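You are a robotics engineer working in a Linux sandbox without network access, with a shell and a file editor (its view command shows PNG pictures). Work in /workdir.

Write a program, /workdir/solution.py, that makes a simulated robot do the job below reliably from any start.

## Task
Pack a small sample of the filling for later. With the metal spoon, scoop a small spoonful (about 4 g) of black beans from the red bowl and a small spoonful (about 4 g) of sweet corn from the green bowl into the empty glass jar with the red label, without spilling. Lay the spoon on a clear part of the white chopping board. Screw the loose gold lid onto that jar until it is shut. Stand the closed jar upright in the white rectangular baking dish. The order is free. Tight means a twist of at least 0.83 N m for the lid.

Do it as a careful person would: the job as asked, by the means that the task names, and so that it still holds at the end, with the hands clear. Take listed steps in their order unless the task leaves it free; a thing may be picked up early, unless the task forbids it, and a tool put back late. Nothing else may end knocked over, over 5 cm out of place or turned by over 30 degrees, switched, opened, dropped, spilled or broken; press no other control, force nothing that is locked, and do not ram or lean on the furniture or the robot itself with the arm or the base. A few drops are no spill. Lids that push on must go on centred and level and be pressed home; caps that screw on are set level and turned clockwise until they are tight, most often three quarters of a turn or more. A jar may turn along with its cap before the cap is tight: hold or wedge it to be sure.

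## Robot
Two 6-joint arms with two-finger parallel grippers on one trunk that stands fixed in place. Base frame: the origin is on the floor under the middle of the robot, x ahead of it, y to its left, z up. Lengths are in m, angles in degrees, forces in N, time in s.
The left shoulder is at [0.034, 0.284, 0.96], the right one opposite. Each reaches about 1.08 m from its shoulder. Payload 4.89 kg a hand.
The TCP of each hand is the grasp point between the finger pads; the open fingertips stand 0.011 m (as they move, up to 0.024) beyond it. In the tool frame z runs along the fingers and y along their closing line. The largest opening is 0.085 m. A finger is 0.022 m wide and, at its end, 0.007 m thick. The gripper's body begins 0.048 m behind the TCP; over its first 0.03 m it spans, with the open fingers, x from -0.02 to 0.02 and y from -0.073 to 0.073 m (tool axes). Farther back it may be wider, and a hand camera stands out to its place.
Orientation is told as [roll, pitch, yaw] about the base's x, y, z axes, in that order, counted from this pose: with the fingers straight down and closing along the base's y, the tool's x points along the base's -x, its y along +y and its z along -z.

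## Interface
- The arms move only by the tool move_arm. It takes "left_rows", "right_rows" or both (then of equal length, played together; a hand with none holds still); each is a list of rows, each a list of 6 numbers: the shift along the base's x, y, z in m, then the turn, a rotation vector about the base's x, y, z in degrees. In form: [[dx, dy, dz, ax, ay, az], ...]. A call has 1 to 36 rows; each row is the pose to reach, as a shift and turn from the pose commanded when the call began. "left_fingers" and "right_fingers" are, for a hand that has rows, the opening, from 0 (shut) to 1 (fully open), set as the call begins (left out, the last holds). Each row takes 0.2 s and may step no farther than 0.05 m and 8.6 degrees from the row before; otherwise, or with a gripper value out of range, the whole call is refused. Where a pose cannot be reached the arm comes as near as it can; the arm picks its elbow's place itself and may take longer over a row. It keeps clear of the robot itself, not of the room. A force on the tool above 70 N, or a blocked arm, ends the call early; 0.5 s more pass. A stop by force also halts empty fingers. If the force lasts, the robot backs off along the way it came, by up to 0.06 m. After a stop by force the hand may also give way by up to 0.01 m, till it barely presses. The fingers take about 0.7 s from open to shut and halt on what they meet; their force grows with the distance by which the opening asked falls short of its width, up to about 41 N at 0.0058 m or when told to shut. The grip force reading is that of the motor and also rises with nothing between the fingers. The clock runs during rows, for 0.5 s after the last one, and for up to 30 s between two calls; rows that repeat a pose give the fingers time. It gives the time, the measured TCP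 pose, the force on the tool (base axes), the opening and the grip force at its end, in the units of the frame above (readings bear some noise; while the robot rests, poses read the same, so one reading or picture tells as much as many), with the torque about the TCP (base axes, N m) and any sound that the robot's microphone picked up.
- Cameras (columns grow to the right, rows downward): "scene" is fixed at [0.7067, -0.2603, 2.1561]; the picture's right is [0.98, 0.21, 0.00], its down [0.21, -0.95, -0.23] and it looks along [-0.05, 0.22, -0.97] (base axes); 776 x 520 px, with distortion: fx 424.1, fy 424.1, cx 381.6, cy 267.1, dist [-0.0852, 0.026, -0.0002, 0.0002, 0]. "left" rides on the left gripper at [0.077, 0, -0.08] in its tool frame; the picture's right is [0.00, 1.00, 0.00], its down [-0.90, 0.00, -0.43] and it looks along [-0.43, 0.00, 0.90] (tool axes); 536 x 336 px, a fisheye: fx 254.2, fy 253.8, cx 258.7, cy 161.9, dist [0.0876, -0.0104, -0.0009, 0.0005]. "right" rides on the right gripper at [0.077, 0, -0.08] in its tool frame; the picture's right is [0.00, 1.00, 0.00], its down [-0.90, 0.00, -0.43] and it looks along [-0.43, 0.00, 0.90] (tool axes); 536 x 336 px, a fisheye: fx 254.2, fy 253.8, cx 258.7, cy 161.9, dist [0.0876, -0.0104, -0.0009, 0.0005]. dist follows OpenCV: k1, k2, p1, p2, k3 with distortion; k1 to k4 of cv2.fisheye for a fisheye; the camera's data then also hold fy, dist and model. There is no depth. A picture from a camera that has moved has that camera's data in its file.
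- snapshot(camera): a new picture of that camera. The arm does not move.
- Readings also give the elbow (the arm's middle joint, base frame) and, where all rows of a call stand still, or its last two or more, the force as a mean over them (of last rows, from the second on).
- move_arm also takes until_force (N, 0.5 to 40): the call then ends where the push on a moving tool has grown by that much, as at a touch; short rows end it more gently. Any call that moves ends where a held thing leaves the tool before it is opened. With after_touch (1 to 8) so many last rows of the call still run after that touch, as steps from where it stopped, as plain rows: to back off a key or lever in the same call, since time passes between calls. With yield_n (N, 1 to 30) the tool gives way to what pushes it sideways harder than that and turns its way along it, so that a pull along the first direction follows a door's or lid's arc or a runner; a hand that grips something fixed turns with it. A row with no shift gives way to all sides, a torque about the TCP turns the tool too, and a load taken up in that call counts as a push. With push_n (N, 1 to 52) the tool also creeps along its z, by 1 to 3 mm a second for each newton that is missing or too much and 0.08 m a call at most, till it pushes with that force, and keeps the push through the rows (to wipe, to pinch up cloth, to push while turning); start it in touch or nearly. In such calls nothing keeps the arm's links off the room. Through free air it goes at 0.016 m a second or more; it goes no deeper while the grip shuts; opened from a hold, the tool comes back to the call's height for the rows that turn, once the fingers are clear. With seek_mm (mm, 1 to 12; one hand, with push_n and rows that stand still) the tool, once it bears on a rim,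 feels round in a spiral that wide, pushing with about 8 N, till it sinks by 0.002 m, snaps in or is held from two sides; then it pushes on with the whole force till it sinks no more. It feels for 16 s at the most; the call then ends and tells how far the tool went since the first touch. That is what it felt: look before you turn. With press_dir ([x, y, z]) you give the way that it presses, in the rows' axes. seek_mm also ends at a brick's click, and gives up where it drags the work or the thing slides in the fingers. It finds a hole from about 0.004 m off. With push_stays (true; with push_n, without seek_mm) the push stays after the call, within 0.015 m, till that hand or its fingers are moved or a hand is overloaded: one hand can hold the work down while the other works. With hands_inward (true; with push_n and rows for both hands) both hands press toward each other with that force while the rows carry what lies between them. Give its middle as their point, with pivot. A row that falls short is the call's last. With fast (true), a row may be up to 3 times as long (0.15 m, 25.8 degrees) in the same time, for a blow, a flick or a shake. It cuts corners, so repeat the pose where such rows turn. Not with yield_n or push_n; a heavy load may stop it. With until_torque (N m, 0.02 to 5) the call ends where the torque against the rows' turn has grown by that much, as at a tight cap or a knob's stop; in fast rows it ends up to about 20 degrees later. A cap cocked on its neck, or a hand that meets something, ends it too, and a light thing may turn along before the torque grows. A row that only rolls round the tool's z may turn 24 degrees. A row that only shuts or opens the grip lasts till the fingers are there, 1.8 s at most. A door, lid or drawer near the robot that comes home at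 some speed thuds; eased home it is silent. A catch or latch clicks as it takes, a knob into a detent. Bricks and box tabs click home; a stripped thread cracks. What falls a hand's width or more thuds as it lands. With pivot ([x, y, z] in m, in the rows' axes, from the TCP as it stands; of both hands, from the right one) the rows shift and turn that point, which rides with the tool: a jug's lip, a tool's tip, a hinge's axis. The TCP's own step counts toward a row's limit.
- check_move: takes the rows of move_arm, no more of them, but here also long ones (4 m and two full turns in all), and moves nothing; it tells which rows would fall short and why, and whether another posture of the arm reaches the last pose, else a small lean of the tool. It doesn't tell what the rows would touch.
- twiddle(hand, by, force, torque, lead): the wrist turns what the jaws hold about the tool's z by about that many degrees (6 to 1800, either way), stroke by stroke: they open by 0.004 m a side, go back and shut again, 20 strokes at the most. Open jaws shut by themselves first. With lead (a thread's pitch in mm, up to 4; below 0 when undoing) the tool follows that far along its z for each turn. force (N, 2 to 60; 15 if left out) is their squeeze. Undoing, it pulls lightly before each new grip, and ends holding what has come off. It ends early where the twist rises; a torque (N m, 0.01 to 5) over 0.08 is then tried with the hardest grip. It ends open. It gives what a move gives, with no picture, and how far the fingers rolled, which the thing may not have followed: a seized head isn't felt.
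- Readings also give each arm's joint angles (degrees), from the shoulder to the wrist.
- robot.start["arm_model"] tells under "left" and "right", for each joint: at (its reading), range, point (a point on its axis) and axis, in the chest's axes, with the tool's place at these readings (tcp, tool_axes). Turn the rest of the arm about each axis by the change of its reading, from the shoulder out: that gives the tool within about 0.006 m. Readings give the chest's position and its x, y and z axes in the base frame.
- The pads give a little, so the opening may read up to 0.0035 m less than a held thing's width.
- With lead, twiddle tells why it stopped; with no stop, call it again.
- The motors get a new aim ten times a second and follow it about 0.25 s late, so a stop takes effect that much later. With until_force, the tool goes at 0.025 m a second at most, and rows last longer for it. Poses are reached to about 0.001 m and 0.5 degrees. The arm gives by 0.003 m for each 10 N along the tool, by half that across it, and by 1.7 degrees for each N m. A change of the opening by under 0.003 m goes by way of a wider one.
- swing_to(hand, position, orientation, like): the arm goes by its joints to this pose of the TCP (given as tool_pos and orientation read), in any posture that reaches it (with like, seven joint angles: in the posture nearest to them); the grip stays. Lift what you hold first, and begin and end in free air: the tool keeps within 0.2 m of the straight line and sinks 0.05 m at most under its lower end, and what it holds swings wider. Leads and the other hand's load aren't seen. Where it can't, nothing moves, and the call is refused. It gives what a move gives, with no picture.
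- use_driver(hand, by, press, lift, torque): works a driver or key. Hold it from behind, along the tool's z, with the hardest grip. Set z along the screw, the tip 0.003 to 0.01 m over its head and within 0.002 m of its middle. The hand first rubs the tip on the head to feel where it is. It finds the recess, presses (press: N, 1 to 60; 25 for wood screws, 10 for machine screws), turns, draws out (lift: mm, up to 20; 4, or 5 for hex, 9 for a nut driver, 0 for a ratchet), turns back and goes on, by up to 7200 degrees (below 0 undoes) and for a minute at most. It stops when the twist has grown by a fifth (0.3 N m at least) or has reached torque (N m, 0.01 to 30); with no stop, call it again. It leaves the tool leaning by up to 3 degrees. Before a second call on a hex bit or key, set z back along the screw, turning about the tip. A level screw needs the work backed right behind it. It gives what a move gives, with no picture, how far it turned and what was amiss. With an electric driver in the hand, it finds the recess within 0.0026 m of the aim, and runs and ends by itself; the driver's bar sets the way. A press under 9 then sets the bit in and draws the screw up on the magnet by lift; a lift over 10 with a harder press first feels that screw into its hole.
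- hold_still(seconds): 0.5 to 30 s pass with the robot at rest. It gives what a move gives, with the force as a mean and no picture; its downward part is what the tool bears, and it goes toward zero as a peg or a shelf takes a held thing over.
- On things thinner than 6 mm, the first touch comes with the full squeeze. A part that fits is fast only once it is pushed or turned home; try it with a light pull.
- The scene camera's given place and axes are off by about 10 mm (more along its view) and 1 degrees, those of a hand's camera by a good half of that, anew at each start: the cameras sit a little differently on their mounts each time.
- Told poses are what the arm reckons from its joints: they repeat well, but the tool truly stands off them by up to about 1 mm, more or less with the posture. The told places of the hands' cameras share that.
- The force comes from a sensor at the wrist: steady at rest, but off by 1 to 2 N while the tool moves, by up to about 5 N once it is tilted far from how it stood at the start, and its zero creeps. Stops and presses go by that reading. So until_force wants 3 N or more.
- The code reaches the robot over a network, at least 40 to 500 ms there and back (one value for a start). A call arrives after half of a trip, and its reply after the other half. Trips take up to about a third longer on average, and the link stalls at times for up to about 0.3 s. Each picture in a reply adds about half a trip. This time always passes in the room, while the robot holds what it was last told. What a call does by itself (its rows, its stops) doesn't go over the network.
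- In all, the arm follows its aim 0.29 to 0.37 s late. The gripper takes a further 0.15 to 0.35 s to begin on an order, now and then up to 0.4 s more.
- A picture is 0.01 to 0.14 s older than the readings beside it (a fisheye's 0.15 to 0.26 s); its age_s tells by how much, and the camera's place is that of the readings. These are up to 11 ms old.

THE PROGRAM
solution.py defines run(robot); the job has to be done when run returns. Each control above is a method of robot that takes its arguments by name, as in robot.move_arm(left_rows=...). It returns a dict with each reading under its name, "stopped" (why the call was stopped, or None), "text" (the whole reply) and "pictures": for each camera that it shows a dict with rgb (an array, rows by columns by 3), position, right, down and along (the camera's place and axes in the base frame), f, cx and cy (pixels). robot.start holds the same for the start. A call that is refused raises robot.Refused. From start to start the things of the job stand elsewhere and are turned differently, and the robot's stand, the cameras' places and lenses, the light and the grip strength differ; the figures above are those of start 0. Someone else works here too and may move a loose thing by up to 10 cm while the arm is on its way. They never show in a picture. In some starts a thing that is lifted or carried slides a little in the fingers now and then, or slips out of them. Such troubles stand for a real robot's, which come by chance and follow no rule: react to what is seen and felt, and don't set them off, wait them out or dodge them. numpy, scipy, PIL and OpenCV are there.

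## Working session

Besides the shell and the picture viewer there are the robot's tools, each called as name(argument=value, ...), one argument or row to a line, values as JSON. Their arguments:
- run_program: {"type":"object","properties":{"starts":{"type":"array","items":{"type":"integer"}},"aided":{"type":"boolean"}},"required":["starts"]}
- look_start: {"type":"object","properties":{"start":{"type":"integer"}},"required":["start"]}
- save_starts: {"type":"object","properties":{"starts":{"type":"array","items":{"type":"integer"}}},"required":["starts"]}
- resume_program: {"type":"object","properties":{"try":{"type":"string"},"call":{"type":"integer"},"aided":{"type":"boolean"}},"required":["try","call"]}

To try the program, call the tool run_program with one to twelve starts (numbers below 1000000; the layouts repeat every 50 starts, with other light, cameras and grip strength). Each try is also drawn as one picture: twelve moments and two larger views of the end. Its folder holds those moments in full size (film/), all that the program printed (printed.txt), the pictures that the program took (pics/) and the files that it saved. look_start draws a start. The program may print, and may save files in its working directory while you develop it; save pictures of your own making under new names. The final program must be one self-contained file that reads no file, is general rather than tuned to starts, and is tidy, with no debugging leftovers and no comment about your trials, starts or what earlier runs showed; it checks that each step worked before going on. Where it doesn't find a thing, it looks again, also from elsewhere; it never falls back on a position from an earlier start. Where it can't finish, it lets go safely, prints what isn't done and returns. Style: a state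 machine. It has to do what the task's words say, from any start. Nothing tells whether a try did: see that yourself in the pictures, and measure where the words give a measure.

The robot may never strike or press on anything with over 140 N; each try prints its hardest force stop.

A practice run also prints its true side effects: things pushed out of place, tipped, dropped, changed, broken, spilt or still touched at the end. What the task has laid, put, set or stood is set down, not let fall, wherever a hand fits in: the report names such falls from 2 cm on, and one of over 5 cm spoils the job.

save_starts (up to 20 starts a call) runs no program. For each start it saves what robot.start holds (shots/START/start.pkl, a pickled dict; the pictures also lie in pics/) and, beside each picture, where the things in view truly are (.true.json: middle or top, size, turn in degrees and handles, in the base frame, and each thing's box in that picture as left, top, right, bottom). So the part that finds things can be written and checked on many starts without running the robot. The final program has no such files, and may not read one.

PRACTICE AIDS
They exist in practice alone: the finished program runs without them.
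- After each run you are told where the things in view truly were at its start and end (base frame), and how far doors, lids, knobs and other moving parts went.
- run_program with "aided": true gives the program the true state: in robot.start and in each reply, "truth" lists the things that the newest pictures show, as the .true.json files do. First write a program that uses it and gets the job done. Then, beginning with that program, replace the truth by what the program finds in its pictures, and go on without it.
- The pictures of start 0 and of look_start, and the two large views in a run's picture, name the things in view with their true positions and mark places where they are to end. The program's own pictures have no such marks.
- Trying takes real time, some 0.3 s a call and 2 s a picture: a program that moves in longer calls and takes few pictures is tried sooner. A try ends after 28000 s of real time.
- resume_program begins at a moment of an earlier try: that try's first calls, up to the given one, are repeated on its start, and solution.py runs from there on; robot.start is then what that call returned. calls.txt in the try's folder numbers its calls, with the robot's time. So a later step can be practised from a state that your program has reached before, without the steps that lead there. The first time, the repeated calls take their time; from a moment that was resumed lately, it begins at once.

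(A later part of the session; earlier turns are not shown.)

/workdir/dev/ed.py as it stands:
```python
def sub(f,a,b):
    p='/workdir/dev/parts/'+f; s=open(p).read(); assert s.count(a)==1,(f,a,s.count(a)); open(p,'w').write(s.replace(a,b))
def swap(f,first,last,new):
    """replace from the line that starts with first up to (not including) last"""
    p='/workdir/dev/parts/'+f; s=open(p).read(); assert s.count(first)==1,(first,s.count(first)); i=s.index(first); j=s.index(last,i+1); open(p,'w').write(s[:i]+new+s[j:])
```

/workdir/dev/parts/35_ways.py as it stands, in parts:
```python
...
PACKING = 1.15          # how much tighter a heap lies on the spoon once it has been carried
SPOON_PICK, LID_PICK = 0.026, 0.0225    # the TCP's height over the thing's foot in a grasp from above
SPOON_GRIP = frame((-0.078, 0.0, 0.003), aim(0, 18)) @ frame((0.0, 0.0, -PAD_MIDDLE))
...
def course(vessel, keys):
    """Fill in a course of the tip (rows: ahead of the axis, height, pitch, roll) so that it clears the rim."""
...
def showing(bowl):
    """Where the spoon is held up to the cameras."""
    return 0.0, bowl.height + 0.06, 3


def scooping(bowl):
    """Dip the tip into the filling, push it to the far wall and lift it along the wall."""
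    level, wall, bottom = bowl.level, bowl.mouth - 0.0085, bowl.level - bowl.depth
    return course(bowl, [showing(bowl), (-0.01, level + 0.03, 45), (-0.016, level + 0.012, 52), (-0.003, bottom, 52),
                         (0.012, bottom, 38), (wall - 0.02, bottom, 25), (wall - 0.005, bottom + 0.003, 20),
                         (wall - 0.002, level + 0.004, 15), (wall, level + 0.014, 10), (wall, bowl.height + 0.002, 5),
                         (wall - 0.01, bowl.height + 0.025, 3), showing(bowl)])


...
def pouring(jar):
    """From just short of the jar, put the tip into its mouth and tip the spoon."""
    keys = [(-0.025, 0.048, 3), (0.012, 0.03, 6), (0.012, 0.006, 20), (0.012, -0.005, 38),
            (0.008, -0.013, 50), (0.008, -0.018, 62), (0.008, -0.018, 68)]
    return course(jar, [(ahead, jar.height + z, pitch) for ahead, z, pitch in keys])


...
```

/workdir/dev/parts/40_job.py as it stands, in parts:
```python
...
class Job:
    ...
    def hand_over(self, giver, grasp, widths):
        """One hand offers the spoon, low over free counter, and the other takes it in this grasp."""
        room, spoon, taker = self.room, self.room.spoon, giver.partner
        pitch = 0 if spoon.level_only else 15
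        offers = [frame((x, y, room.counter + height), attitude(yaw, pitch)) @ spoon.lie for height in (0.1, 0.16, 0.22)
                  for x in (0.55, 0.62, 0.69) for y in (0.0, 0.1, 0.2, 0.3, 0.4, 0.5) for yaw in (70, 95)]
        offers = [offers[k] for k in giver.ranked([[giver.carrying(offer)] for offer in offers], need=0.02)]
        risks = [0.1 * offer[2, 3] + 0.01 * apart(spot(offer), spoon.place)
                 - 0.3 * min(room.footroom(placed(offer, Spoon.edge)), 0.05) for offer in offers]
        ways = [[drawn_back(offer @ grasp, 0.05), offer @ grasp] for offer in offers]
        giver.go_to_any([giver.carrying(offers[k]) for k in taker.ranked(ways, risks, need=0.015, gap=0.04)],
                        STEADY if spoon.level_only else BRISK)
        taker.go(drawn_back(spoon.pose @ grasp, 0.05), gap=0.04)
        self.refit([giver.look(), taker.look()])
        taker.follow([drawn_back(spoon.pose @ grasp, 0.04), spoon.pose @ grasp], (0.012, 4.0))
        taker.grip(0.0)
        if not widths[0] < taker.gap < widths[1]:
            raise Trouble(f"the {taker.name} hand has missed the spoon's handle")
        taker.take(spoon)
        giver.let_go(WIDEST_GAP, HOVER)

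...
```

```bash
cd /workdir; cat > /tmp/e5.py <<'EOF'
exec(open('/workdir/dev/ed.py').read())
f='35_ways.py'
sub(f,"SPOON_PICK, LID_PICK =","CARRY_PITCH = 3         # a load is carried nearly level, so that it lies in the spoon's hollow\nSPOON_PICK, LID_PICK =")
sub(f,"bowl.height + 0.06, 3","bowl.height + 0.06, CARRY_PITCH")
sub(f,"(wall - 0.01, bowl.height + 0.025, 3), showing","(wall - 0.01, bowl.height + 0.025, CARRY_PITCH), showing")
swap(f,"    keys = [(-0.025, 0.048","    return course(jar","""    keys = [(-0.025, 0.046, CARRY_PITCH), (0.012, 0.03, 8), (0.012, 0.006, 25), (0.012, -0.005, 38),
            (0.008, -0.013, 50), (0.008, -0.018, 62), (0.008, -0.018, 68)]
""")
sub('40_job.py',"pitch = 0 if spoon","pitch = CARRY_PITCH if spoon")
EOF
python3 /tmp/e5.py; diff -r dev/parts dev/parts_035; python3 dev/build.py; cat dev/brief.sh dev/loads.py dev/logger.py
```

```text
diff -r dev/parts/35_ways.py dev/parts_035/35_ways.py
6d5
< CARRY_PITCH = 3         # a load is carried nearly level, so that it lies in the spoon's hollow
52c51
<     return 0.0, bowl.height + 0.06, CARRY_PITCH
---
>     return 0.0, bowl.height + 0.06, 10
61c60
<                          (wall - 0.01, bowl.height + 0.025, CARRY_PITCH), showing(bowl)])
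---
>                          (wall - 0.01, bowl.height + 0.025, 5), showing(bowl)])
73,74c72,73
<     keys = [(-0.025, 0.046, CARRY_PITCH), (0.012, 0.03, 8), (0.012, 0.006, 25), (0.012, -0.005, 38),
<             (0.008, -0.013, 50), (0.008, -0.018, 62), (0.008, -0.018, 68)]
---
>     keys = [(-0.025, 0.04, 10), (0.012, 0.027, 15), (0.012, 0.006, 25), (0.012, -0.005, 38), (0.008, -0.013, 50),
>             (0.008, -0.018, 62), (0.008, -0.018, 68)]
diff -r dev/parts/40_job.py dev/parts_035/40_job.py
255,256c255
<         pitch = CARRY_PITCH if spoon.level_only else 15
<         offers = [frame((x, y, room.counter + height), attitude(yaw, pitch)) @ spoon.lie for height in (0.1, 0.16, 0.22)
---
>         offers = [frame((x, y, room.counter + height), attitude(yaw, 15)) @ spoon.lie for height in (0.1, 0.16, 0.22)
for d in "$@"; do echo "### $d $(tail -1 $d/log.txt)"; grep -E "^[a-z_]+: |nowhere|Not done|Trace|Error|^load|rolled|SHORT|CHECK|sound|heard" $d/log.txt | cut -c1-150; grep -E "push: lid" $d/log.txt | head -2 | cut -c1-110; grep -E "^== " $d/log.txt | awk '{printf "%s ", $2}'; echo; grep -E "refit" $d/log.txt | awk '{print}' | sed -E 's/ +/ /g; s/views \[[^]]*\] //' | cut -c1-110 | head -${N:-0}; done
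import sys; sys.path.insert(0,'/workdir/dev')
exec(open('/workdir/dev/off.py').read())
ims=[]
for d in sys.argv[1:]:
    vs,log=loadrun(d)
    for v in vs:
        if v.hand=='left' and v.tag.startswith('load') and 'spoon' in v.log:
            P=v.log['spoon']; f=v.tag.split()[1]; ch,m=load_mask(P,v,f); im=v.sample(placed(P,ch.points(0.013)))[0].astype(np.uint8)
            im=cv2.resize(im,None,fx=1.5,fy=1.5); cs,_=cv2.findContours(cv2.resize(m.astype(np.uint8),None,fx=1.5,fy=1.5),cv2.RETR_LIST,cv2.CHAIN_APPROX_NONE); cv2.drawContours(im,cs,-1,(0,255,255),1)
            cv2.putText(im,'%s %.0f %d'%(d.split('start')[1],1000*float(v.tag.split()[2]),m.sum()/4),(2,14),0,0.5,(0,255,0),1); ims.append(im)
        if v.hand=='left' and v.tag=='in jar':
            ims.append(plane(v,spot(v.log['belief']['jar'])+0.008*UP,(1,0,0),(0,-1,0),158,218,0.00048))
save(tile(ims,10))


# ---- development logging
import pickle, traceback, functools
LOG={'views':[],'events':[]}; TAG=['']; CTX={}
NAMES={'bean bowl':'bean bowl','corn bowl':'corn bowl','sauce jar':'jar','lid':'lid','spoon':'spoon','chopping board':'board','dish':'dish'}
np.set_printoptions(suppress=True,precision=4,linewidth=200)
_LOGF=open('log.txt','w'); _TRACE=open('trace.txt','w'); say=print
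def print(*a,**k): say(*a,**k,file=_LOGF,flush=True)
def now(): return CTX['job'].link.readings['t']
def true_of(thing):
    for t in CTX['job'].link.readings.get('truth') or []:
        if NAMES.get(t['name'])==thing.name and (thing.name!='board' or 'top' in t): return t
_vinit=View.__init__
def _vlog(self,picture,hand,err,balls):
    _vinit(self,picture,hand,err,balls)
    e=dict(hand=hand,err=np.array(err),balls=balls.astype(np.float32),origin=self.told_origin,sum=int(self.rgb.sum()),tag=TAG[0])
    job=CTX.get('job')
    if job and hasattr(job,'arms'):
        for A in job.arms: e[A.name]=dict(pose=A.pose,gap=A.gap,hold=A.hold,held=A.held.name if A.held else None)
        r=job.link.readings; e['t']=r['t']; e['truth']=r.get('truth')
        e['belief']={t.name:t.pose for t in job.room.things if t.rest is not None}; e['counter']=job.room.counter
        for A in job.arms:
            t=A.held and true_of(A.held)
            if t and A.name==hand: print('  %.0f held %s off %s tilt %s gap %.4f'%(r['t'],A.held.name,((t['centre']-placed(A.held.pose,[(0,0,A.held.height/2)])[0])@A.held.pose[:3,:3]*1000).round(1),t.get('tilt'),A.gap))
    LOG['views'].append(e); self.entry=e; self.index=len(LOG['views'])-1
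View.__init__=_vlog
_climb=climb
def climb(*a,**k):
    r=_climb(*a,**k); CTX.setdefault('scores',[]).append(r[1]); return r
def wrapm(name,after=None,before=None):
    f=getattr(Job,name)
    @functools.wraps(f)
    def g(self,*a,**k):
        c=before(self,*a,**k) if before else None
        r=f(self,*a,**k)
        if after: after(self,r,c,*a,**k)
        return r
    setattr(Job,name,g)
wrapm('__init__',before=lambda self,robot: CTX.update(job=self))
def err_of(thing):
    t=true_of(thing)
    if not t: return ''
    return 'err %s'%((thing.place[:2]-np.array(t.get('centre') or t['top'])[:2])*1000).round(1)
_close_up=close_up
def close_up(jar,view):
    r=_close_up(jar,view); t=true_of(jar)
    print('  %.0f own view %d %.2f off %s'%(now(),view.index,r[2],(r[0]*1000).round(1)),'true off %s'%((t['centre']-jar.place)@r[1]*1000).round(1)[:2] if t else '')
    return r
def _loc(self,r,c,thing,views,*a,**k):
    sc=sorted(CTX['scores'],reverse=True)
    print('  %.0f locate %s %s views %s best %.2f rest %s'%(now(),thing.name,r,[v.index for v in views][-2:],sc[0] if sc else 0,' '.join('%.2f'%s for s in sc[1:4])), '%s %d %s lie %s'%(thing.place[:2].round(4),round(thing.yaw),err_of(thing),[k for k,l in enumerate(thing.lies) if l is thing.lie]) if r else '')
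wrapm('locate',_loc,lambda self,*a,**k: CTX.update(scores=[]))
def _refit(self,r,c,views):
    sp=self.room.spoon
    d=np.linalg.inv(c)@sp.pose
    for v in views: v.entry['spoon']=sp.pose
    t=true_of(sp)
    print('  %.0f refit %s %.2f views %s shift %s turn %s'%(now(),'roll %.0f'%sp.carrier.spoon_roll,max(CTX['scores']),[v.index for v in views],(spot(d)*1000).round(1),Rotation.from_matrix(d[:3,:3]).as_rotvec(True).round(1)), 'err %s'%((placed(sp.pose,[(0,0,sp.height/2)])[0]-t['centre'])*1000).round(1) if t else '')
wrapm('refit',_refit,lambda self,views: CTX.update(scores=[]) or self.room.spoon.pose)
_cal=calibrate
def calibrate(*a):
    r=_cal(*a); print('  calibrated z %.4f'%r[1],len(r[2]),(r[0]['left']*1000).round(1),(r[0]['right']*1000).round(1)); return r
def _insp(self,r,c,vessel):
    b=self.to_scoop[0]; LOG['views'][-2]['tag']='load %s %.4f'%(b.filling,b.depth); print('load %s %s depth %.4f -> %.2f g (%d)'%(vessel.name,b.filling,b.depth,r[0],(r[0]/4)**(2/3)*b.cover))
wrapm('inspect',_insp)
_mass_in=mass_in
def mass_in(jar,view,f):
    r=_mass_in(jar,view,f); view.entry['tag']='in jar'; print('load IN JAR %s %.2f g'%(f.filling,r)); return r
def snapshot_state(job,state):
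    return dict(state=state,calls=CTX.get('calls',0),counter=job.room.counter,rest=[t.rest for t in job.room.things],
        arms=[(a.mount_error,a.held.name if a.held else None,a.hold,a.grounded) for a in job.arms],
        to_scoop=[b.name for b in job.to_scoop],done=set(job.done),bare=job.bare,lid_turn=job.lid_turn,spoonful=job.spoonful,shifting=job.shifting,extra=[{k:v for k,v in t.__dict__.items() if k in('lie','handled','level_only','depth','given','poured')} for t in job.room.things])
def restore(job,s):
    job.room.counter=s['counter']; by={t.name:t for t in job.room.things}
    for t,r in zip(job.room.things,s['rest']): t.rest=r
    for a,(e,h,hold,anch) in zip(job.arms,s['arms']):
        a.mount_error,a.hold,a.grounded=e,hold,anch
        if h: a.held=by[h]; by[h].carrier=a
    job.to_scoop=[by[n] for n in s['to_scoop']]; job.done=set(s['done'])
    job.shifting=s.get('shifting',False); job.bare,job.lid_turn,job.spoonful=s['bare'],s['lid_turn'],s['spoonful']
    for t,e in zip(job.room.things,s['extra']): t.__dict__.update(e)
for _n in [n for n in 'survey feel_counter pick_spoon shift_spoon pass_spoon pass_back scoop pour lay_spoon hold_jar pick_lid set_lid tighten undo_lid retake_lid carry_jar grip_jar move_jar right_jar finish recover give_up'.split() if hasattr(Job,n)]:
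    def _b(self,*a,_n=_n,**k):
        TAG[0]=_n; print('== %s t=%.0f call=%d'%(_n,now(),CTX.get('calls',0))); LOG['events'].append(snapshot_state(self,_n))
        if _n==globals().get('STOP_AT'): raise SystemExit
    wrapm(_n,before=_b)
_call=Link.call
def _lcall(self,control,**a):
    before=self.readings; r=_call(self,control,**a); CTX['calls']=CTX.get('calls',0)+1
    if any('sound' in k or 'heard' in k for k in r): print('  %.0f'%r['t'],{k:r[k] for k in r if 'sound' in k or 'heard' in k})
    if control=='move_arm' and not r.get('stopped') and 'push_n' not in a:
        for n in('left','right'):
            if n+'_rows' in a:
                miss=np.array(r[n+'_tool_pos'])-before[n+'_tool_pos']-np.array(a[n+'_rows'][-1][:3])
                if np.linalg.norm(miss)>0.003: print('  %.0f SHORT %s miss %s at %s %s q %s'%(r['t'],n,(miss*1000).round(),r[n+'_tool_pos'],r[n+'_orientation'],r[n+'_joint angles']),[l for l in r['text'].splitlines() if not l.startswith(('left_','right_','t:','chest'))])
    if control=='check_move':
        if 'short' in r['text'] or not CTX.get('chk'): CTX['chk']=1; print('  CHECK',r['text'][:300],list(r))
        return r
    if control!='snapshot':
        for n in('left','right'):
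            if n+'_rows' in a or a.get('hand')==n: say(CTX['calls'],'%.1f'%r['t'],TAG[0],n,len(a.get(n+'_rows',[])),'row',np.round(a.get(n+'_rows',[[0]])[-1],4),{k:v for k,v in a.items() if 'rows' not in k},'->',r[n+'_tool_pos'],r[n+'_orientation'],'F',r[n+'_force'],r[n+'_ft_torque'],'gap',r[n+'_finger_gap'],r[n+'_finger_force'],r.get('stopped') or '',file=_TRACE,flush=True)
    if control=='twiddle': print('  rolled',r.get('fingers rolled'),r.get('strokes'),'gaps',r['left_finger_gap'],r['right_finger_gap'])
    if 'push_n' in a: print('  push: lid at %.4f'%(CTX['job'].room.jar.place[2]+Jar.height-CTX['job'].room.lid.place[2]),r['right_force'],r['right_ft_torque'],((CTX['job'].room.lid.place-CTX['job'].room.jar.place)[:2]*1000).round(1))
    if r.get('stopped'): print('  %.0f stop [%s] %s'%(r['t'],control,r['stopped'][:70]),'L',np.array(r['left_tool_pos']),np.array(r['left_force']),'R',np.array(r['right_tool_pos']),np.array(r['right_force']))
    return r
Link.call=_lcall
_run=run
def run(robot):
    try:
        if globals().get('RESUME'):
            s=pickle.loads(RESUME); CTX['calls']=s['calls']
            robot.start.setdefault('arm_model',s['arm_model']); LOG['arm_model']=s['arm_model']
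            job=Job(robot); restore(job,s); job.run(getattr(job,s['state']))
        else:
            LOG['arm_model']=robot.start['arm_model']; _run(robot)
    except SystemExit: pass
    except Exception: print(traceback.format_exc(limit=-6)); say(traceback.format_exc(limit=-1)[-300:])
    finally:
        print('end t=%.0f'%now()); say(sorted(CTX['job'].done)); pickle.dump(LOG,open('log.pkl','wb'))
```

run_program(
  starts=[166,168,201,204,207,211,214,219],
)

```text
start 166: the program ran to its end; ended at 359 s after 141 calls; force stops 0; side effects: none; picture: runs/036_start166/film.png
truly, at the start (base frame, m): spoon middle [0.707, 0.315, 0.919], turned -89.0 degrees; bean bowl middle [0.575, 0.284, 0.947], turned -38.0 degrees; sauce jar middle [0.749, -0.057, 0.989], turned 140.0 degrees; corn bowl middle [0.559, -0.177, 0.946], turned -122.0 degrees; chopping board top [0.96, -0.32, 0.919], turned -88.0 degrees; dish top [0.939, 0.179, 0.916], turned -93.0 degrees
truly, at the end (base frame, m): spoon middle [0.879, -0.281, 0.928], turned 77.0 degrees; bean bowl middle [0.575, 0.284, 0.947], turned -38.0 degrees; sauce jar middle [0.917, 0.181, 0.995], turned 144.0 degrees; corn bowl middle [0.559, -0.177, 0.946], turned -122.0 degrees; chopping board top [0.96, -0.32, 0.919], turned -88.0 degrees; lid middle [0.917, 0.181, 1.07], turned 92.0 degrees; baking dish middle [0.939, 0.179, 0.94], turned -93.0 degrees; jalapeno piece middle [0.987, -0.24, 0.923], turned -90.0 degrees; jalapeno piece middle [0.987, -0.258, 0.924], turned -90.0 degrees; chopping board middle [0.96, -0.3, 0.914], turned -88.0 degrees; lid middle [1.285, -0.065, 1.004], turned -102.0 degrees; cumin jar middle [1.285, -0.065, 0.96], turned -102.0 degrees
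truly, parts that move: top drawer unit drawer slides from 0 (shut) to 475 (open) mm: 0 at the start, 0 to 0 on the way, 0 at the end; dial turns from 0 (shut) to 355 (open) degrees: 0 at the start, 0 to 0 on the way, 0 at the end
['beans in the jar', 'corn in the jar', 'jar in the dish', 'lid tight', 'spoon on the board']

start 168: the program ran to its end; ended at 363 s after 144 calls; force stops 0; side effects: none; picture: runs/036_start168/film.png
truly, at the start (base frame, m): spoon middle [0.562, 0.578, 0.919], turned -108.0 degrees; bean bowl middle [0.537, 0.319, 0.947], turned 44.0 degrees; sauce jar middle [0.664, 0.045, 0.989], turned -4.0 degrees; corn bowl middle [0.568, -0.092, 0.946], turned 119.0 degrees; chopping board top [0.91, -0.22, 0.919], turned -88.0 degrees; dish top [0.875, 0.242, 0.916], turned -176.0 degrees; lid middle [0.55, -0.25, 0.917], turned -90.0 degrees
truly, at the end (base frame, m): spoon middle [0.854, -0.165, 0.928], turned 62.0 degrees; bean bowl middle [0.537, 0.319, 0.947], turned 44.0 degrees; sauce jar middle [0.873, 0.263, 0.995], turned -85.0 degrees; corn bowl middle [0.568, -0.092, 0.946], turned 119.0 degrees; chopping board top [0.91, -0.22, 0.919], turned -88.0 degrees; dish top [0.875, 0.242, 0.916], turned -176.0 degrees; lid middle [0.873, 0.263, 1.071], turned 7.0 degrees; baking dish middle [0.875, 0.242, 0.94], turned -176.0 degrees; jalapeno piece middle [0.937, -0.14, 0.923], turned -90.0 degrees; jalapeno piece middle [0.922, -0.156, 0.922], turned -92.0 degrees; jalapeno piece middle [0.9, -0.178, 0.928], turned -99.0 degrees; jalapeno piece middle [0.937, -0.158, 0.924], turned -90.0 degrees; jalapeno piece middle [0.908, -0.171, 0.922], turned -89.0 degrees; jalapeno piece middle [0.924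, -0.176, 0.929], turned -86.0 degrees; jalapeno piece middle [0.908, -0.181, 0.927], turned -87.0 degrees; jalapeno piece middle [0.918, -0.173, 0.923], turned -90.0 degrees
truly, parts that move: top drawer unit drawer slides from 0 (shut) to 475 (open) mm: 0 at the start, 0 to 0 on the way, 0 at the end; gas range front left knob turns from 0 (shut) to 160 (open) degrees: 0 at the start, 0 to 0 on the way, 0 at the end; dial turns from 0 (shut) to 355 (open) degrees: 0 at the start, 0 to 0 on the way, 0 at the end
['beans in the jar', 'corn in the jar', 'jar in the dish', 'lid tight', 'spoon on the board']

start 201: the program ran to its end; ended at 454 s after 162 calls; force stops 0; side effects: none; picture: runs/036_start201/film.png
truly, at the start (base frame, m): spoon middle [0.633, 0.449, 0.919], turned -125.0 degrees; bean bowl middle [0.672, 0.132, 0.947], turned 162.0 degrees; sauce jar middle [0.664, -0.024, 0.989], turned -84.0 degrees; corn bowl middle [0.708, -0.234, 0.946], turned -180.0 degrees; chopping board top [0.96, -0.27, 0.919], turned -88.0 degrees; dish top [0.97, 0.233, 0.916], turned -141.0 degrees; lid middle [0.6, -0.3, 0.917], turned -90.0 degrees
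truly, at the end (base frame, m): spoon middle [0.881, -0.243, 0.928], turned 78.0 degrees; bean bowl middle [0.672, 0.132, 0.947], turned 162.0 degrees; sauce jar middle [0.954, 0.25, 0.995], turned -125.0 degrees; corn bowl middle [0.708, -0.234, 0.946], turned -180.0 degrees; chopping board top [0.96, -0.27, 0.919], turned -88.0 degrees; dish top [0.97, 0.233, 0.916], turned -141.0 degrees; lid middle [0.954, 0.25, 1.071], turned 56.0 degrees; baking dish middle [0.97, 0.233, 0.94], turned -141.0 degrees; jalapeno piece middle [0.987, -0.19, 0.923], turned -90.0 degrees; jalapeno piece middle [0.978, -0.203, 0.921], turned -82.0 degrees; jalapeno piece middle [0.972, -0.207, 0.922], turned -92.0 degrees; jalapeno piece middle [0.95, -0.228, 0.928], turned -99.0 degrees; jalapeno piece middle [0.958, -0.221, 0.922], turned -89.0 degrees; jalapeno piece middle [0.974, -0.226, 0.929], turned -86.0 degrees; jalapeno piece middle [0.968, -0.223, 0.923], turned -90.0 degrees; jalapeno piece middle [0.958, -0.231, 0.927], turned -87.0 degrees
truly, parts that move: top drawer unit drawer slides from 0 (shut) to 475 (open) mm: 0 at the start, 0 to 0 on the way, 0 at the end; second drawer unit drawer slides from 0 (shut) to 475 (open) mm: 0 at the start, 0 to 0 on the way, 0 at the end; kitchen scale tare button slides from 0 (shut) to 2 (open) mm: -0 at the start, -0 to -0 on the way, -0 at the end; dial turns from 0 (shut) to 355 (open) degrees: 0 at the start, 0 to 0 on the way, 0 at the end
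['beans in the jar', 'corn in the jar', 'jar in the dish', 'lid tight', 'spoon on the board']

start 204: the program ran to its end; ended at 403 s after 164 calls; force stops 0; side effects: none; picture: runs/036_start204/film.png
truly, at the start (base frame, m): spoon middle [0.576, 0.582, 0.919], turned 123.0 degrees; bean bowl middle [0.463, 0.24, 0.947], turned -66.0 degrees; sauce jar middle [0.576, 0.081, 0.989], turned -84.0 degrees; corn bowl middle [0.629, -0.149, 0.946], turned -20.0 degrees; chopping board top [0.86, -0.22, 0.919], turned -88.0 degrees; dish top [0.886, 0.254, 0.916], turned -52.0 degrees; lid middle [0.5, -0.25, 0.917], turned -90.0 degrees
truly, at the end (base frame, m): spoon middle [0.783, -0.178, 0.928], turned 76.0 degrees; bean bowl middle [0.463, 0.24, 0.947], turned -66.0 degrees; sauce jar middle [0.867, 0.24, 0.995], turned 35.0 degrees; corn bowl middle [0.629, -0.149, 0.946], turned -20.0 degrees; chopping board top [0.86, -0.22, 0.919], turned -88.0 degrees; dish top [0.886, 0.254, 0.916], turned -52.0 degrees; lid middle [0.867, 0.24, 1.07], turned -151.0 degrees; baking dish middle [0.886, 0.254, 0.94], turned -52.0 degrees; jalapeno piece middle [0.887, -0.14, 0.923], turned -90.0 degrees; chopping board middle [0.86, -0.2, 0.914], turned -88.0 degrees; lid middle [1.185, 0.035, 1.004], turned -102.0 degrees; cumin jar middle [1.185, 0.035, 0.96], turned -102.0 degrees; lid middle [1.2, -0.05, 1.004], turned -85.0 degrees; chilli jar middle [1.2, -0.05, 0.96], turned -85.0 degrees; whole jalapeno middle [1.024, -0.259, 0.922], turned -92.0 degrees; salt shaker middle [1.215, 0.11, 0.954], turned -90.0 degrees
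truly, parts that move: top drawer unit drawer slides from 0 (shut) to 475 (open) mm: 0 at the start, 0 to 0 on the way, 0 at the end; second drawer unit drawer slides from 0 (shut) to 475 (open) mm: 0 at the start, 0 to 0 on the way, 0 at the end; gas range front left knob turns from 0 (shut) to 160 (open) degrees: 0 at the start, 0 to 0 on the way, 0 at the end; dial turns from 0 (shut) to 355 (open) degrees: 0 at the start, 0 to 0 on the way, 0 at the end
['beans in the jar', 'corn in the jar', 'jar in the dish', 'lid tight', 'spoon on the board']

start 207: the program ran to its end; ended at 377 s after 152 calls; force stops 0; side effects: none; picture: runs/036_start207/film.png
truly, at the start (base frame, m): spoon middle [0.618, 0.378, 0.919], turned 171.0 degrees; bean bowl middle [0.668, 0.109, 0.947], turned -87.0 degrees; sauce jar middle [0.537, -0.19, 0.989], turned -150.0 degrees; corn bowl middle [0.715, -0.345, 0.946], turned 91.0 degrees; chopping board top [0.96, -0.27, 0.919], turned -88.0 degrees; dish top [0.968, 0.171, 0.916], turned -116.0 degrees
truly, at the end (base frame, m): spoon middle [0.881, -0.228, 0.928], turned 77.0 degrees; bean bowl middle [0.668, 0.109, 0.947], turned -87.0 degrees; sauce jar middle [0.951, 0.182, 0.995], turned -145.0 degrees; corn bowl middle [0.715, -0.345, 0.946], turned 91.0 degrees; chopping board top [0.96, -0.27, 0.919], turned -88.0 degrees; lid middle [0.951, 0.182, 1.07], turned 94.0 degrees; baking dish middle [0.968, 0.171, 0.94], turned -116.0 degrees; jalapeno piece middle [0.987, -0.19, 0.923], turned -90.0 degrees; jalapeno piece middle [0.987, -0.208, 0.924], turned -90.0 degrees; jalapeno piece middle [0.978, -0.244, 0.932], turned -86.0 degrees; chopping board middle [0.96, -0.25, 0.914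], turned -88.0 degrees; jalapeno piece middle [0.979, -0.257, 0.926], turned -74.0 degrees; jalapeno piece middle [0.963, -0.264, 0.926], turned -95.0 degrees; jalapeno piece middle [0.986, -0.252, 0.923], turned -87.0 degrees; jalapeno piece middle [0.962, -0.271, 0.928], turned -99.0 degrees; jalapeno piece middle [0.974, -0.262, 0.922], turned -90.0 degrees
truly, parts that move: top drawer unit drawer slides from 0 (shut) to 475 (open) mm: 0 at the start, 0 to 0 on the way, 0 at the end; gas range front left knob turns from 0 (shut) to 160 (open) degrees: 0 at the start, 0 to 0 on the way, 0 at the end; second drawer unit drawer slides from 0 (shut) to 475 (open) mm: 0 at the start, 0 to 0 on the way, 0 at the end; dial turns from 0 (shut) to 355 (open) degrees: 0 at the start, 0 to 0 on the way, 0 at the end
['beans in the jar', 'corn in the jar', 'jar in the dish', 'lid tight', 'spoon on the board']

start 211: the program ran to its end; ended at 588 s after 245 calls; force stops 0; side effects: none; picture: runs/036_start211/film.png
truly, at the start (base frame, m): spoon middle [0.549, 0.475, 0.919], turned 108.0 degrees; bean bowl middle [0.659, 0.207, 0.947], turned -144.0 degrees; sauce jar middle [0.683, 0.027, 0.989], turned 106.0 degrees; corn bowl middle [0.639, -0.13, 0.946], turned -103.0 degrees; chopping board top [0.96, -0.27, 0.919], turned -88.0 degrees; dish top [0.998, 0.133, 0.916], turned 3.0 degrees
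truly, at the end (base frame, m): spoon middle [0.878, -0.232, 0.928], turned 77.0 degrees; bean bowl middle [0.659, 0.207, 0.947], turned -144.0 degrees; sauce jar middle [0.997, 0.152, 0.995], turned 44.0 degrees; corn bowl middle [0.639, -0.13, 0.946], turned -103.0 degrees; chopping board top [0.96, -0.27, 0.919], turned -88.0 degrees; dish top [0.998, 0.133, 0.916], turned 3.0 degrees
truly, parts that move: top drawer unit drawer slides from 0 (shut) to 475 (open) mm: 0 at the start, 0 to 0 on the way, 0 at the end; dial turns from 0 (shut) to 355 (open) degrees: 0 at the start, 0 to 0 on the way, 0 at the end
['beans in the jar', 'corn in the jar', 'jar in the dish', 'lid tight', 'spoon on the board']

start 214: the program ran to its end; ended at 482 s after 194 calls; force stops 0; side effects: none; picture: runs/036_start214/film.png
truly, at the start (base frame, m): spoon middle [0.609, 0.36, 0.919], turned 155.0 degrees; bean bowl middle [0.688, 0.215, 0.947], turned -8.0 degrees; sauce jar middle [0.651, -0.151, 0.989], turned -123.0 degrees; corn bowl middle [0.731, -0.292, 0.946], turned -170.0 degrees; chopping board top [0.96, -0.27, 0.919], turned -88.0 degrees; dish top [0.978, 0.208, 0.916], turned -10.0 degrees; lid middle [0.6, -0.3, 0.917], turned -90.0 degrees
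truly, at the end (base frame, m): spoon middle [0.882, -0.245, 0.928], turned 78.0 degrees; bean bowl middle [0.688, 0.215, 0.947], turned -7.0 degrees; sauce jar middle [0.982, 0.227, 0.995], turned 176.0 degrees; corn bowl middle [0.731, -0.292, 0.946], turned -170.0 degrees; chopping board top [0.96, -0.27, 0.919], turned -88.0 degrees; dish top [0.978, 0.208, 0.916], turned -10.0 degrees; lid middle [0.982, 0.227, 1.071], turned 52.0 degrees; baking dish middle [0.978, 0.208, 0.94], turned -10.0 degrees; jalapeno piece middle [0.987, -0.19, 0.923], turned -90.0 degrees; jalapeno piece middle [0.972, -0.206, 0.922], turned -92.0 degrees; jalapeno piece middle [0.987, -0.208, 0.924], turned -90.0 degrees; jalapeno piece middle [0.974, -0.226, 0.929], turned -86.0 degrees; jalapeno piece middle [0.968, -0.223, 0.923], turned -90.0 degrees; jalapeno piece middle [0.958, -0.231, 0.927], turned -87.0 degrees; jalapeno piece middle [0.977, -0.22, 0.922], turned -90.0 degrees; jalapeno piece middle [0.949, -0.241, 0.926], turned -68.0 degrees
truly, parts that move: top drawer unit drawer slides from 0 (shut) to 475 (open) mm: 0 at the start, 0 to 0 on the way, 0 at the end; second drawer unit drawer slides from 0 (shut) to 475 (open) mm: 0 at the start, 0 to 0 on the way, 0 at the end; kitchen scale tare button slides from 0 (shut) to 2 (open) mm: -0 at the start, -0 to -0 on the way, -0 at the end; dial turns from 0 (shut) to 355 (open) degrees: 0 at the start, 0 to 0 on the way, 0 at the end
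['beans in the jar', 'corn in the jar', 'jar in the dish', 'lid tight', 'spoon on the board']

start 219: the program ran to its end; ended at 478 s after 167 calls; force stops 0; side effects: none; picture: runs/036_start219/film.png
truly, at the start (base frame, m): spoon middle [0.699, 0.349, 0.919], turned 108.0 degrees; bean bowl middle [0.582, 0.128, 0.947], turned 84.0 degrees; sauce jar middle [0.73, 0.046, 0.989], turned 70.0 degrees; corn bowl middle [0.728, -0.184, 0.946], turned -161.0 degrees; chopping board top [0.96, -0.27, 0.919], turned -88.0 degrees; dish top [0.947, 0.182, 0.916], turned 78.0 degrees; lid middle [0.6, -0.3, 0.917], turned -90.0 degrees
truly, at the end (base frame, m): spoon middle [0.882, -0.245, 0.928], turned 78.0 degrees; bean bowl middle [0.582, 0.128, 0.947], turned 84.0 degrees; sauce jar middle [0.927, 0.186, 0.995], turned 135.0 degrees; corn bowl middle [0.728, -0.184, 0.946], turned -161.0 degrees; chopping board top [0.96, -0.27, 0.919], turned -88.0 degrees; lid middle [0.927, 0.186, 1.07], turned 173.0 degrees; jalapeno piece middle [0.987, -0.19, 0.923], turned -90.0 degrees; baking dish middle [0.947, 0.182, 0.94], turned 78.0 degrees; jalapeno piece middle [0.987, -0.209, 0.924], turned -90.0 degrees; jalapeno piece middle [0.958, -0.221, 0.922], turned -89.0 degrees; jalapeno piece middle [0.974, -0.226, 0.929], turned -86.0 degrees; jalapeno piece middle [0.968, -0.223, 0.923], turned -90.0 degrees; jalapeno piece middle [0.949, -0.241, 0.926], turned -68.0 degrees; jalapeno piece middle [0.966, -0.237, 0.925], turned -112.0 degrees; jalapeno piece middle [0.978, -0.244, 0.932], turned -86.0 degrees; jalapeno piece middle [0.963, -0.246, 0.929], turned 175.0 degrees
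truly, parts that move: top drawer unit drawer slides from 0 (shut) to 475 (open) mm: 0 at the start, 0 to 0 on the way, 0 at the end
['beans in the jar', 'corn in the jar', 'jar in the dish', 'lid tight', 'spoon on the board']
```

```bash
cd /workdir; sh dev/brief.sh runs/036_* | cut -c1-220; python3 dev/injar.py runs/036_*; cp /tmp/a.png /tmp/injar.png; python3 dev/loads.py runs/036_*
```

```text
### runs/036_start166 end t=359
load bean bowl black depth 0.0050 -> 0.07 g (40)
  CHECK every row is in reach ['stopped', 'text', 'every row is in reach', 'pictures']
load bean bowl black depth 0.0050 -> 3.89 g (579)
load jar black depth 0.0050 -> 3.27 g (515)
load jar black depth 0.0050 -> 0.00 g (0)
load IN JAR black 4.57 g
load corn bowl yellow depth 0.0050 -> 0.00 g (0)
load corn bowl yellow depth 0.0050 -> 3.94 g (633)
load jar yellow depth 0.0050 -> 3.18 g (549)
load jar yellow depth 0.0050 -> 0.00 g (0)
load IN JAR yellow 3.26 g
  rolled 79.0 3 gaps 0.0732 0.0736
  push: lid at 0.0077 [0.5, -0.6, 1.3] [-0.01, 0.04, 0.0] [-3.  -0.2]
  push: lid at 0.0083 [0.7, -0.4, 6.3] [0.0, 0.1, 0.05] [-3.3 -0.8]
survey pick_spoon pass_spoon scoop pour scoop pour lay_spoon hold_jar pick_lid set_lid tighten grip_jar carry_jar 
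### runs/036_start168 end t=363
load bean bowl black depth 0.0050 -> 0.01 g (11)
  CHECK every row is in reach ['stopped', 'text', 'every row is in reach', 'pictures']
load bean bowl black depth 0.0050 -> 4.76 g (663)
load jar black depth 0.0050 -> 4.20 g (609)
load jar black depth 0.0050 -> 0.00 g (0)
load IN JAR black 2.50 g
load corn bowl yellow depth 0.0050 -> 0.00 g (0)
load corn bowl yellow depth 0.0050 -> 3.57 g (593)
load jar yellow depth 0.0050 -> 3.60 g (597)
load jar yellow depth 0.0050 -> 0.00 g (0)
load IN JAR yellow 3.80 g
  275 SHORT right miss [-1.  1. -3.] at [0.6625, 0.0477, 1.0783] [-0.4, 0.3, -0.1] q [27.8, 38.0, 0.0, 48.2, 85.7, 90.2, 27.8] ["right joints allow a 
  rolled 77.0 3 gaps 0.0728 0.0749
  push: lid at 0.0088 [2.1, -1.5, 7.9] [0.0, 0.0, 0.08] [-0.3  0.3]
  push: lid at 0.0093 [1.5, -1.8, 4.9] [-0.04, 0.08, 0.08] [-0.3  0.3]
survey pick_spoon pass_spoon scoop pour scoop pour lay_spoon hold_jar pick_lid set_lid tighten grip_jar carry_jar 
### runs/036_start201 end t=454
load bean bowl black depth 0.0050 -> 0.00 g (0)
  CHECK every row is in reach ['stopped', 'text', 'every row is in reach', 'pictures']
load bean bowl black depth 0.0050 -> 4.06 g (595)
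load jar black depth 0.0050 -> 4.53 g (641)
load jar black depth 0.0050 -> 0.00 g (0)
load IN JAR black 6.06 g
load corn bowl yellow depth 0.0050 -> 0.00 g (0)
load corn bowl yellow depth 0.0050 -> 5.51 g (792)
load corn bowl yellow depth 0.0039 -> 1.41 g (319)
load corn bowl yellow depth 0.0058 -> 2.97 g (524)
load corn bowl yellow depth 0.0065 -> 2.51 g (469)
load corn bowl yellow depth 0.0075 -> 3.82 g (621)
load jar yellow depth 0.0075 -> 3.52 g (587)
load jar yellow depth 0.0075 -> 0.00 g (0)
load IN JAR yellow 4.98 g
  rolled 80.0 3 gaps 0.0727 0.0734
  push: lid at 0.0079 [0.9, -0.5, 1.1] [0.04, 0.14, -0.02] [ 1.7 -0.2]
  push: lid at 0.0084 [-0.2, -0.8, 6.7] [-0.13, -0.03, 0.08] [ 1.8 -1. ]
survey pick_spoon pass_spoon scoop pour scoop pour lay_spoon hold_jar pick_lid set_lid tighten grip_jar carry_jar 
### runs/036_start204 end t=403
pick_spoon: the spoon is not squarely between the fingers
load bean bowl black depth 0.0050 -> 0.08 g (44)
  CHECK every row is in reach ['stopped', 'text', 'every row is in reach', 'pictures']
load bean bowl black depth 0.0050 -> 5.31 g (712)
load bean bowl black depth 0.0041 -> 3.01 g (487)
load bean bowl black depth 0.0048 -> 2.11 g (385)
load bean bowl black depth 0.0061 -> 3.76 g (566)
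load jar black depth 0.0061 -> 3.20 g (508)
load jar black depth 0.0061 -> 0.00 g (0)
load IN JAR black 5.05 g
load corn bowl yellow depth 0.0050 -> 0.00 g (0)
load corn bowl yellow depth 0.0050 -> 3.38 g (571)
load jar yellow depth 0.0050 -> 3.21 g (552)
load jar yellow depth 0.0050 -> 0.00 g (0)
load IN JAR yellow 3.63 g
  318 SHORT right miss [-1. -2. -3.] at [0.5732, 0.0777, 1.0788] [-0.1, -0.1, 0.0] q [33.4, 29.6, 0.0, 61.7, 91.3, 90.1, 33.4] ["right joints allow a 
  rolled 77.0 3 gaps 0.0732 0.0741
  push: lid at 0.0076 [1.9, 0.1, 8.7] [0.0, -0.3, -0.04] [-0.6 -1.6]
  push: lid at 0.0080 [1.1, 0.5, 4.5] [-0.14, -0.06, 0.06] [-1.9 -1.4]
survey pick_spoon recover pick_spoon pass_spoon scoop pour scoop pour lay_spoon hold_jar pick_lid set_lid tighten grip_jar carry_jar 
### runs/036_start207 end t=377
load bean bowl black depth 0.0050 -> 0.31 g (107)
  CHECK every row is in reach ['stopped', 'text', 'every row is in reach', 'pictures']
load bean bowl black depth 0.0050 -> 7.05 g (860)
load bean bowl black depth 0.0029 -> 4.63 g (650)
load jar black depth 0.0029 -> 4.94 g (679)
load jar black depth 0.0029 -> 0.07 g (39)
load IN JAR black 6.59 g
load corn bowl yellow depth 0.0050 -> 0.00 g (0)
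load corn bowl yellow depth 0.0050 -> 4.76 g (719)
load jar yellow depth 0.0050 -> 4.12 g (653)
load jar yellow depth 0.0050 -> 0.00 g (0)
load IN JAR yellow 5.76 g
  282 SHORT right miss [-2. -1. -3.] at [0.5354, -0.1889, 1.0784] [-1.3, -0.2, -0.3] q [11.9, 3.5, 0.0, 95.8, 99.3, 91.4, 12.1] ["right joints allow a
  rolled 78.0 3 gaps 0.0732 0.0736
  push: lid at 0.0079 [0.7, -1.2, 9.5] [-0.18, 0.05, 0.07] [1.5 0.4]
  push: lid at 0.0083 [0.7, -0.2, 4.4] [-0.01, 0.05, 0.06] [0.6 0.9]
survey pick_spoon pass_spoon scoop pour scoop pour lay_spoon hold_jar pick_lid set_lid tighten grip_jar carry_jar 
### runs/036_start211 end t=588
load bean bowl black depth 0.0050 -> 0.01 g (12)
  CHECK every row is in reach ['stopped', 'text', 'every row is in reach', 'pictures']
load bean bowl black depth 0.0050 -> 5.83 g (758)
load bean bowl black depth 0.0037 -> 9.16 g (1025)
load bean bowl black depth 0.0009 -> 5.57 g (736)
load bean bowl black depth -0.0002 -> 1.69 g (332)
load bean bowl black depth 0.0014 -> 1.96 g (366)
load bean bowl black depth 0.0029 -> 2.95 g (482)
load jar black depth 0.0029 -> 1.97 g (367)
load jar black depth 0.0029 -> 0.00 g (0)
load IN JAR black 3.50 g
load bean bowl black depth 0.0029 -> 0.02 g (18)
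load bean bowl black depth 0.0029 -> 2.40 g (420)
load bean bowl black depth 0.0020 -> 0.02 g (19)
load bean bowl black depth 0.0020 -> 1.59 g (318)
load jar black depth 0.0020 -> 1.44 g (298)
load jar black depth 0.0020 -> 0.00 g (0)
load IN JAR black 5.46 g
load corn bowl yellow depth 0.0050 -> 0.00 g (0)
load corn bowl yellow depth 0.0050 -> 9.49 g (1138)
load corn bowl yellow depth 0.0022 -> 2.35 g (449)
load corn bowl yellow depth 0.0034 -> 1.58 g (345)
load corn bowl yellow depth 0.0050 -> 1.70 g (361)
load corn bowl yellow depth 0.0067 -> 3.67 g (604)
load jar yellow depth 0.0067 -> 3.51 g (586)
load jar yellow depth 0.0067 -> 0.00 g (0)
load IN JAR yellow 4.07 g
  492 SHORT right miss [ 0.  2. -2.] at [0.6843, 0.0296, 1.0793] [1.2, 0.2, 0.3] q [25.4, 38.5, 0.0, 47.4, 86.2, 88.9, 25.1] ["right joints allow a tu
  rolled 79.0 3 gaps 0.0732 0.0747
  push: lid at 0.0091 [0.2, -1.4, 0.7] [0.16, 0.08, 0.0] [-0.   2.2]
  push: lid at 0.0095 [0.2, -1.4, 7.0] [-0.14, -0.04, 0.07] [0.8 1.6]
survey pick_spoon pass_spoon scoop pour scoop pass_back pass_spoon scoop scoop pass_back pass_spoon scoop pour scoop pour lay_spoon hold_jar pick_lid set_lid tighten grip_jar carry_jar 
### runs/036_start214 end t=482
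load bean bowl black depth 0.0050 -> 0.04 g (26)
  CHECK every row is in reach ['stopped', 'text', 'every row is in reach', 'pictures']
load bean bowl black depth 0.0050 -> 1.66 g (328)
load bean bowl black depth 0.0066 -> 2.58 g (441)
load bean bowl black depth 0.0076 -> 3.95 g (584)
load jar black depth 0.0076 -> 2.11 g (385)
load jar black depth 0.0076 -> 0.00 g (0)
load IN JAR black 3.34 g
load bean bowl black depth 0.0076 -> 0.00 g (0)
load bean bowl black depth 0.0076 -> 2.17 g (392)
load bean bowl black depth 0.0069 -> 1.04 g (239)
load jar black depth 0.0069 -> 0.51 g (149)
load jar black depth 0.0069 -> 0.00 g (0)
load IN JAR black 4.66 g
load corn bowl yellow depth 0.0050 -> 0.00 g (0)
load corn bowl yellow depth 0.0050 -> 2.54 g (472)
load corn bowl yellow depth 0.0060 -> 2.57 g (476)
load corn bowl yellow depth 0.0070 -> 2.70 g (492)
load corn bowl yellow depth 0.0079 -> 2.95 g (522)
load corn bowl yellow depth 0.0087 -> 4.29 g (670)
load jar yellow depth 0.0087 -> 3.87 g (625)
load jar yellow depth 0.0087 -> 0.00 g (0)
load IN JAR yellow 8.03 g
  rolled 79.0 3 gaps 0.0733 0.0745
  push: lid at 0.0077 [-0.4, 0.1, 1.2] [0.02, -0.06, -0.02] [-0.9  1.4]
  push: lid at 0.0082 [0.3, 0.3, 6.4] [-0.06, -0.03, 0.05] [-0.6  0.8]
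survey pick_spoon pass_spoon scoop pour scoop pour scoop pour lay_spoon hold_jar pick_lid set_lid tighten grip_jar carry_jar 
### runs/036_start219 end t=477
load bean bowl black depth 0.0050 -> 0.37 g (120)
  CHECK every row is in reach ['stopped', 'text', 'every row is in reach', 'pictures']
load bean bowl black depth 0.0050 -> 3.12 g (499)
load bean bowl black depth 0.0056 -> 3.78 g (568)
load jar black depth 0.0056 -> 2.90 g (476)
load jar black depth 0.0056 -> 0.00 g (0)
load IN JAR black 2.82 g
load corn bowl yellow depth 0.0050 -> 0.00 g (0)
load corn bowl yellow depth 0.0050 -> 4.41 g (683)
load jar yellow depth 0.0050 -> 3.25 g (557)
load jar yellow depth 0.0050 -> 4.57 g (699)
load jar yellow depth 0.0050 -> 0.00 g (0)
load IN JAR yellow 3.58 g
  rolled 76.0 3 gaps 0.0728 0.074
  push: lid at 0.0074 [-0.3, -1.2, 1.9] [0.18, -0.04, 0.0] [-1.4  3.7]
  push: lid at 0.0081 [0.9, -1.2, 6.4] [0.15, 0.11, 0.07] [-0.6  3.2]
survey pick_spoon pass_spoon scoop pour scoop pour pour move_jar pour lay_spoon hold_jar pick_lid set_lid tighten grip_jar carry_jar 
```

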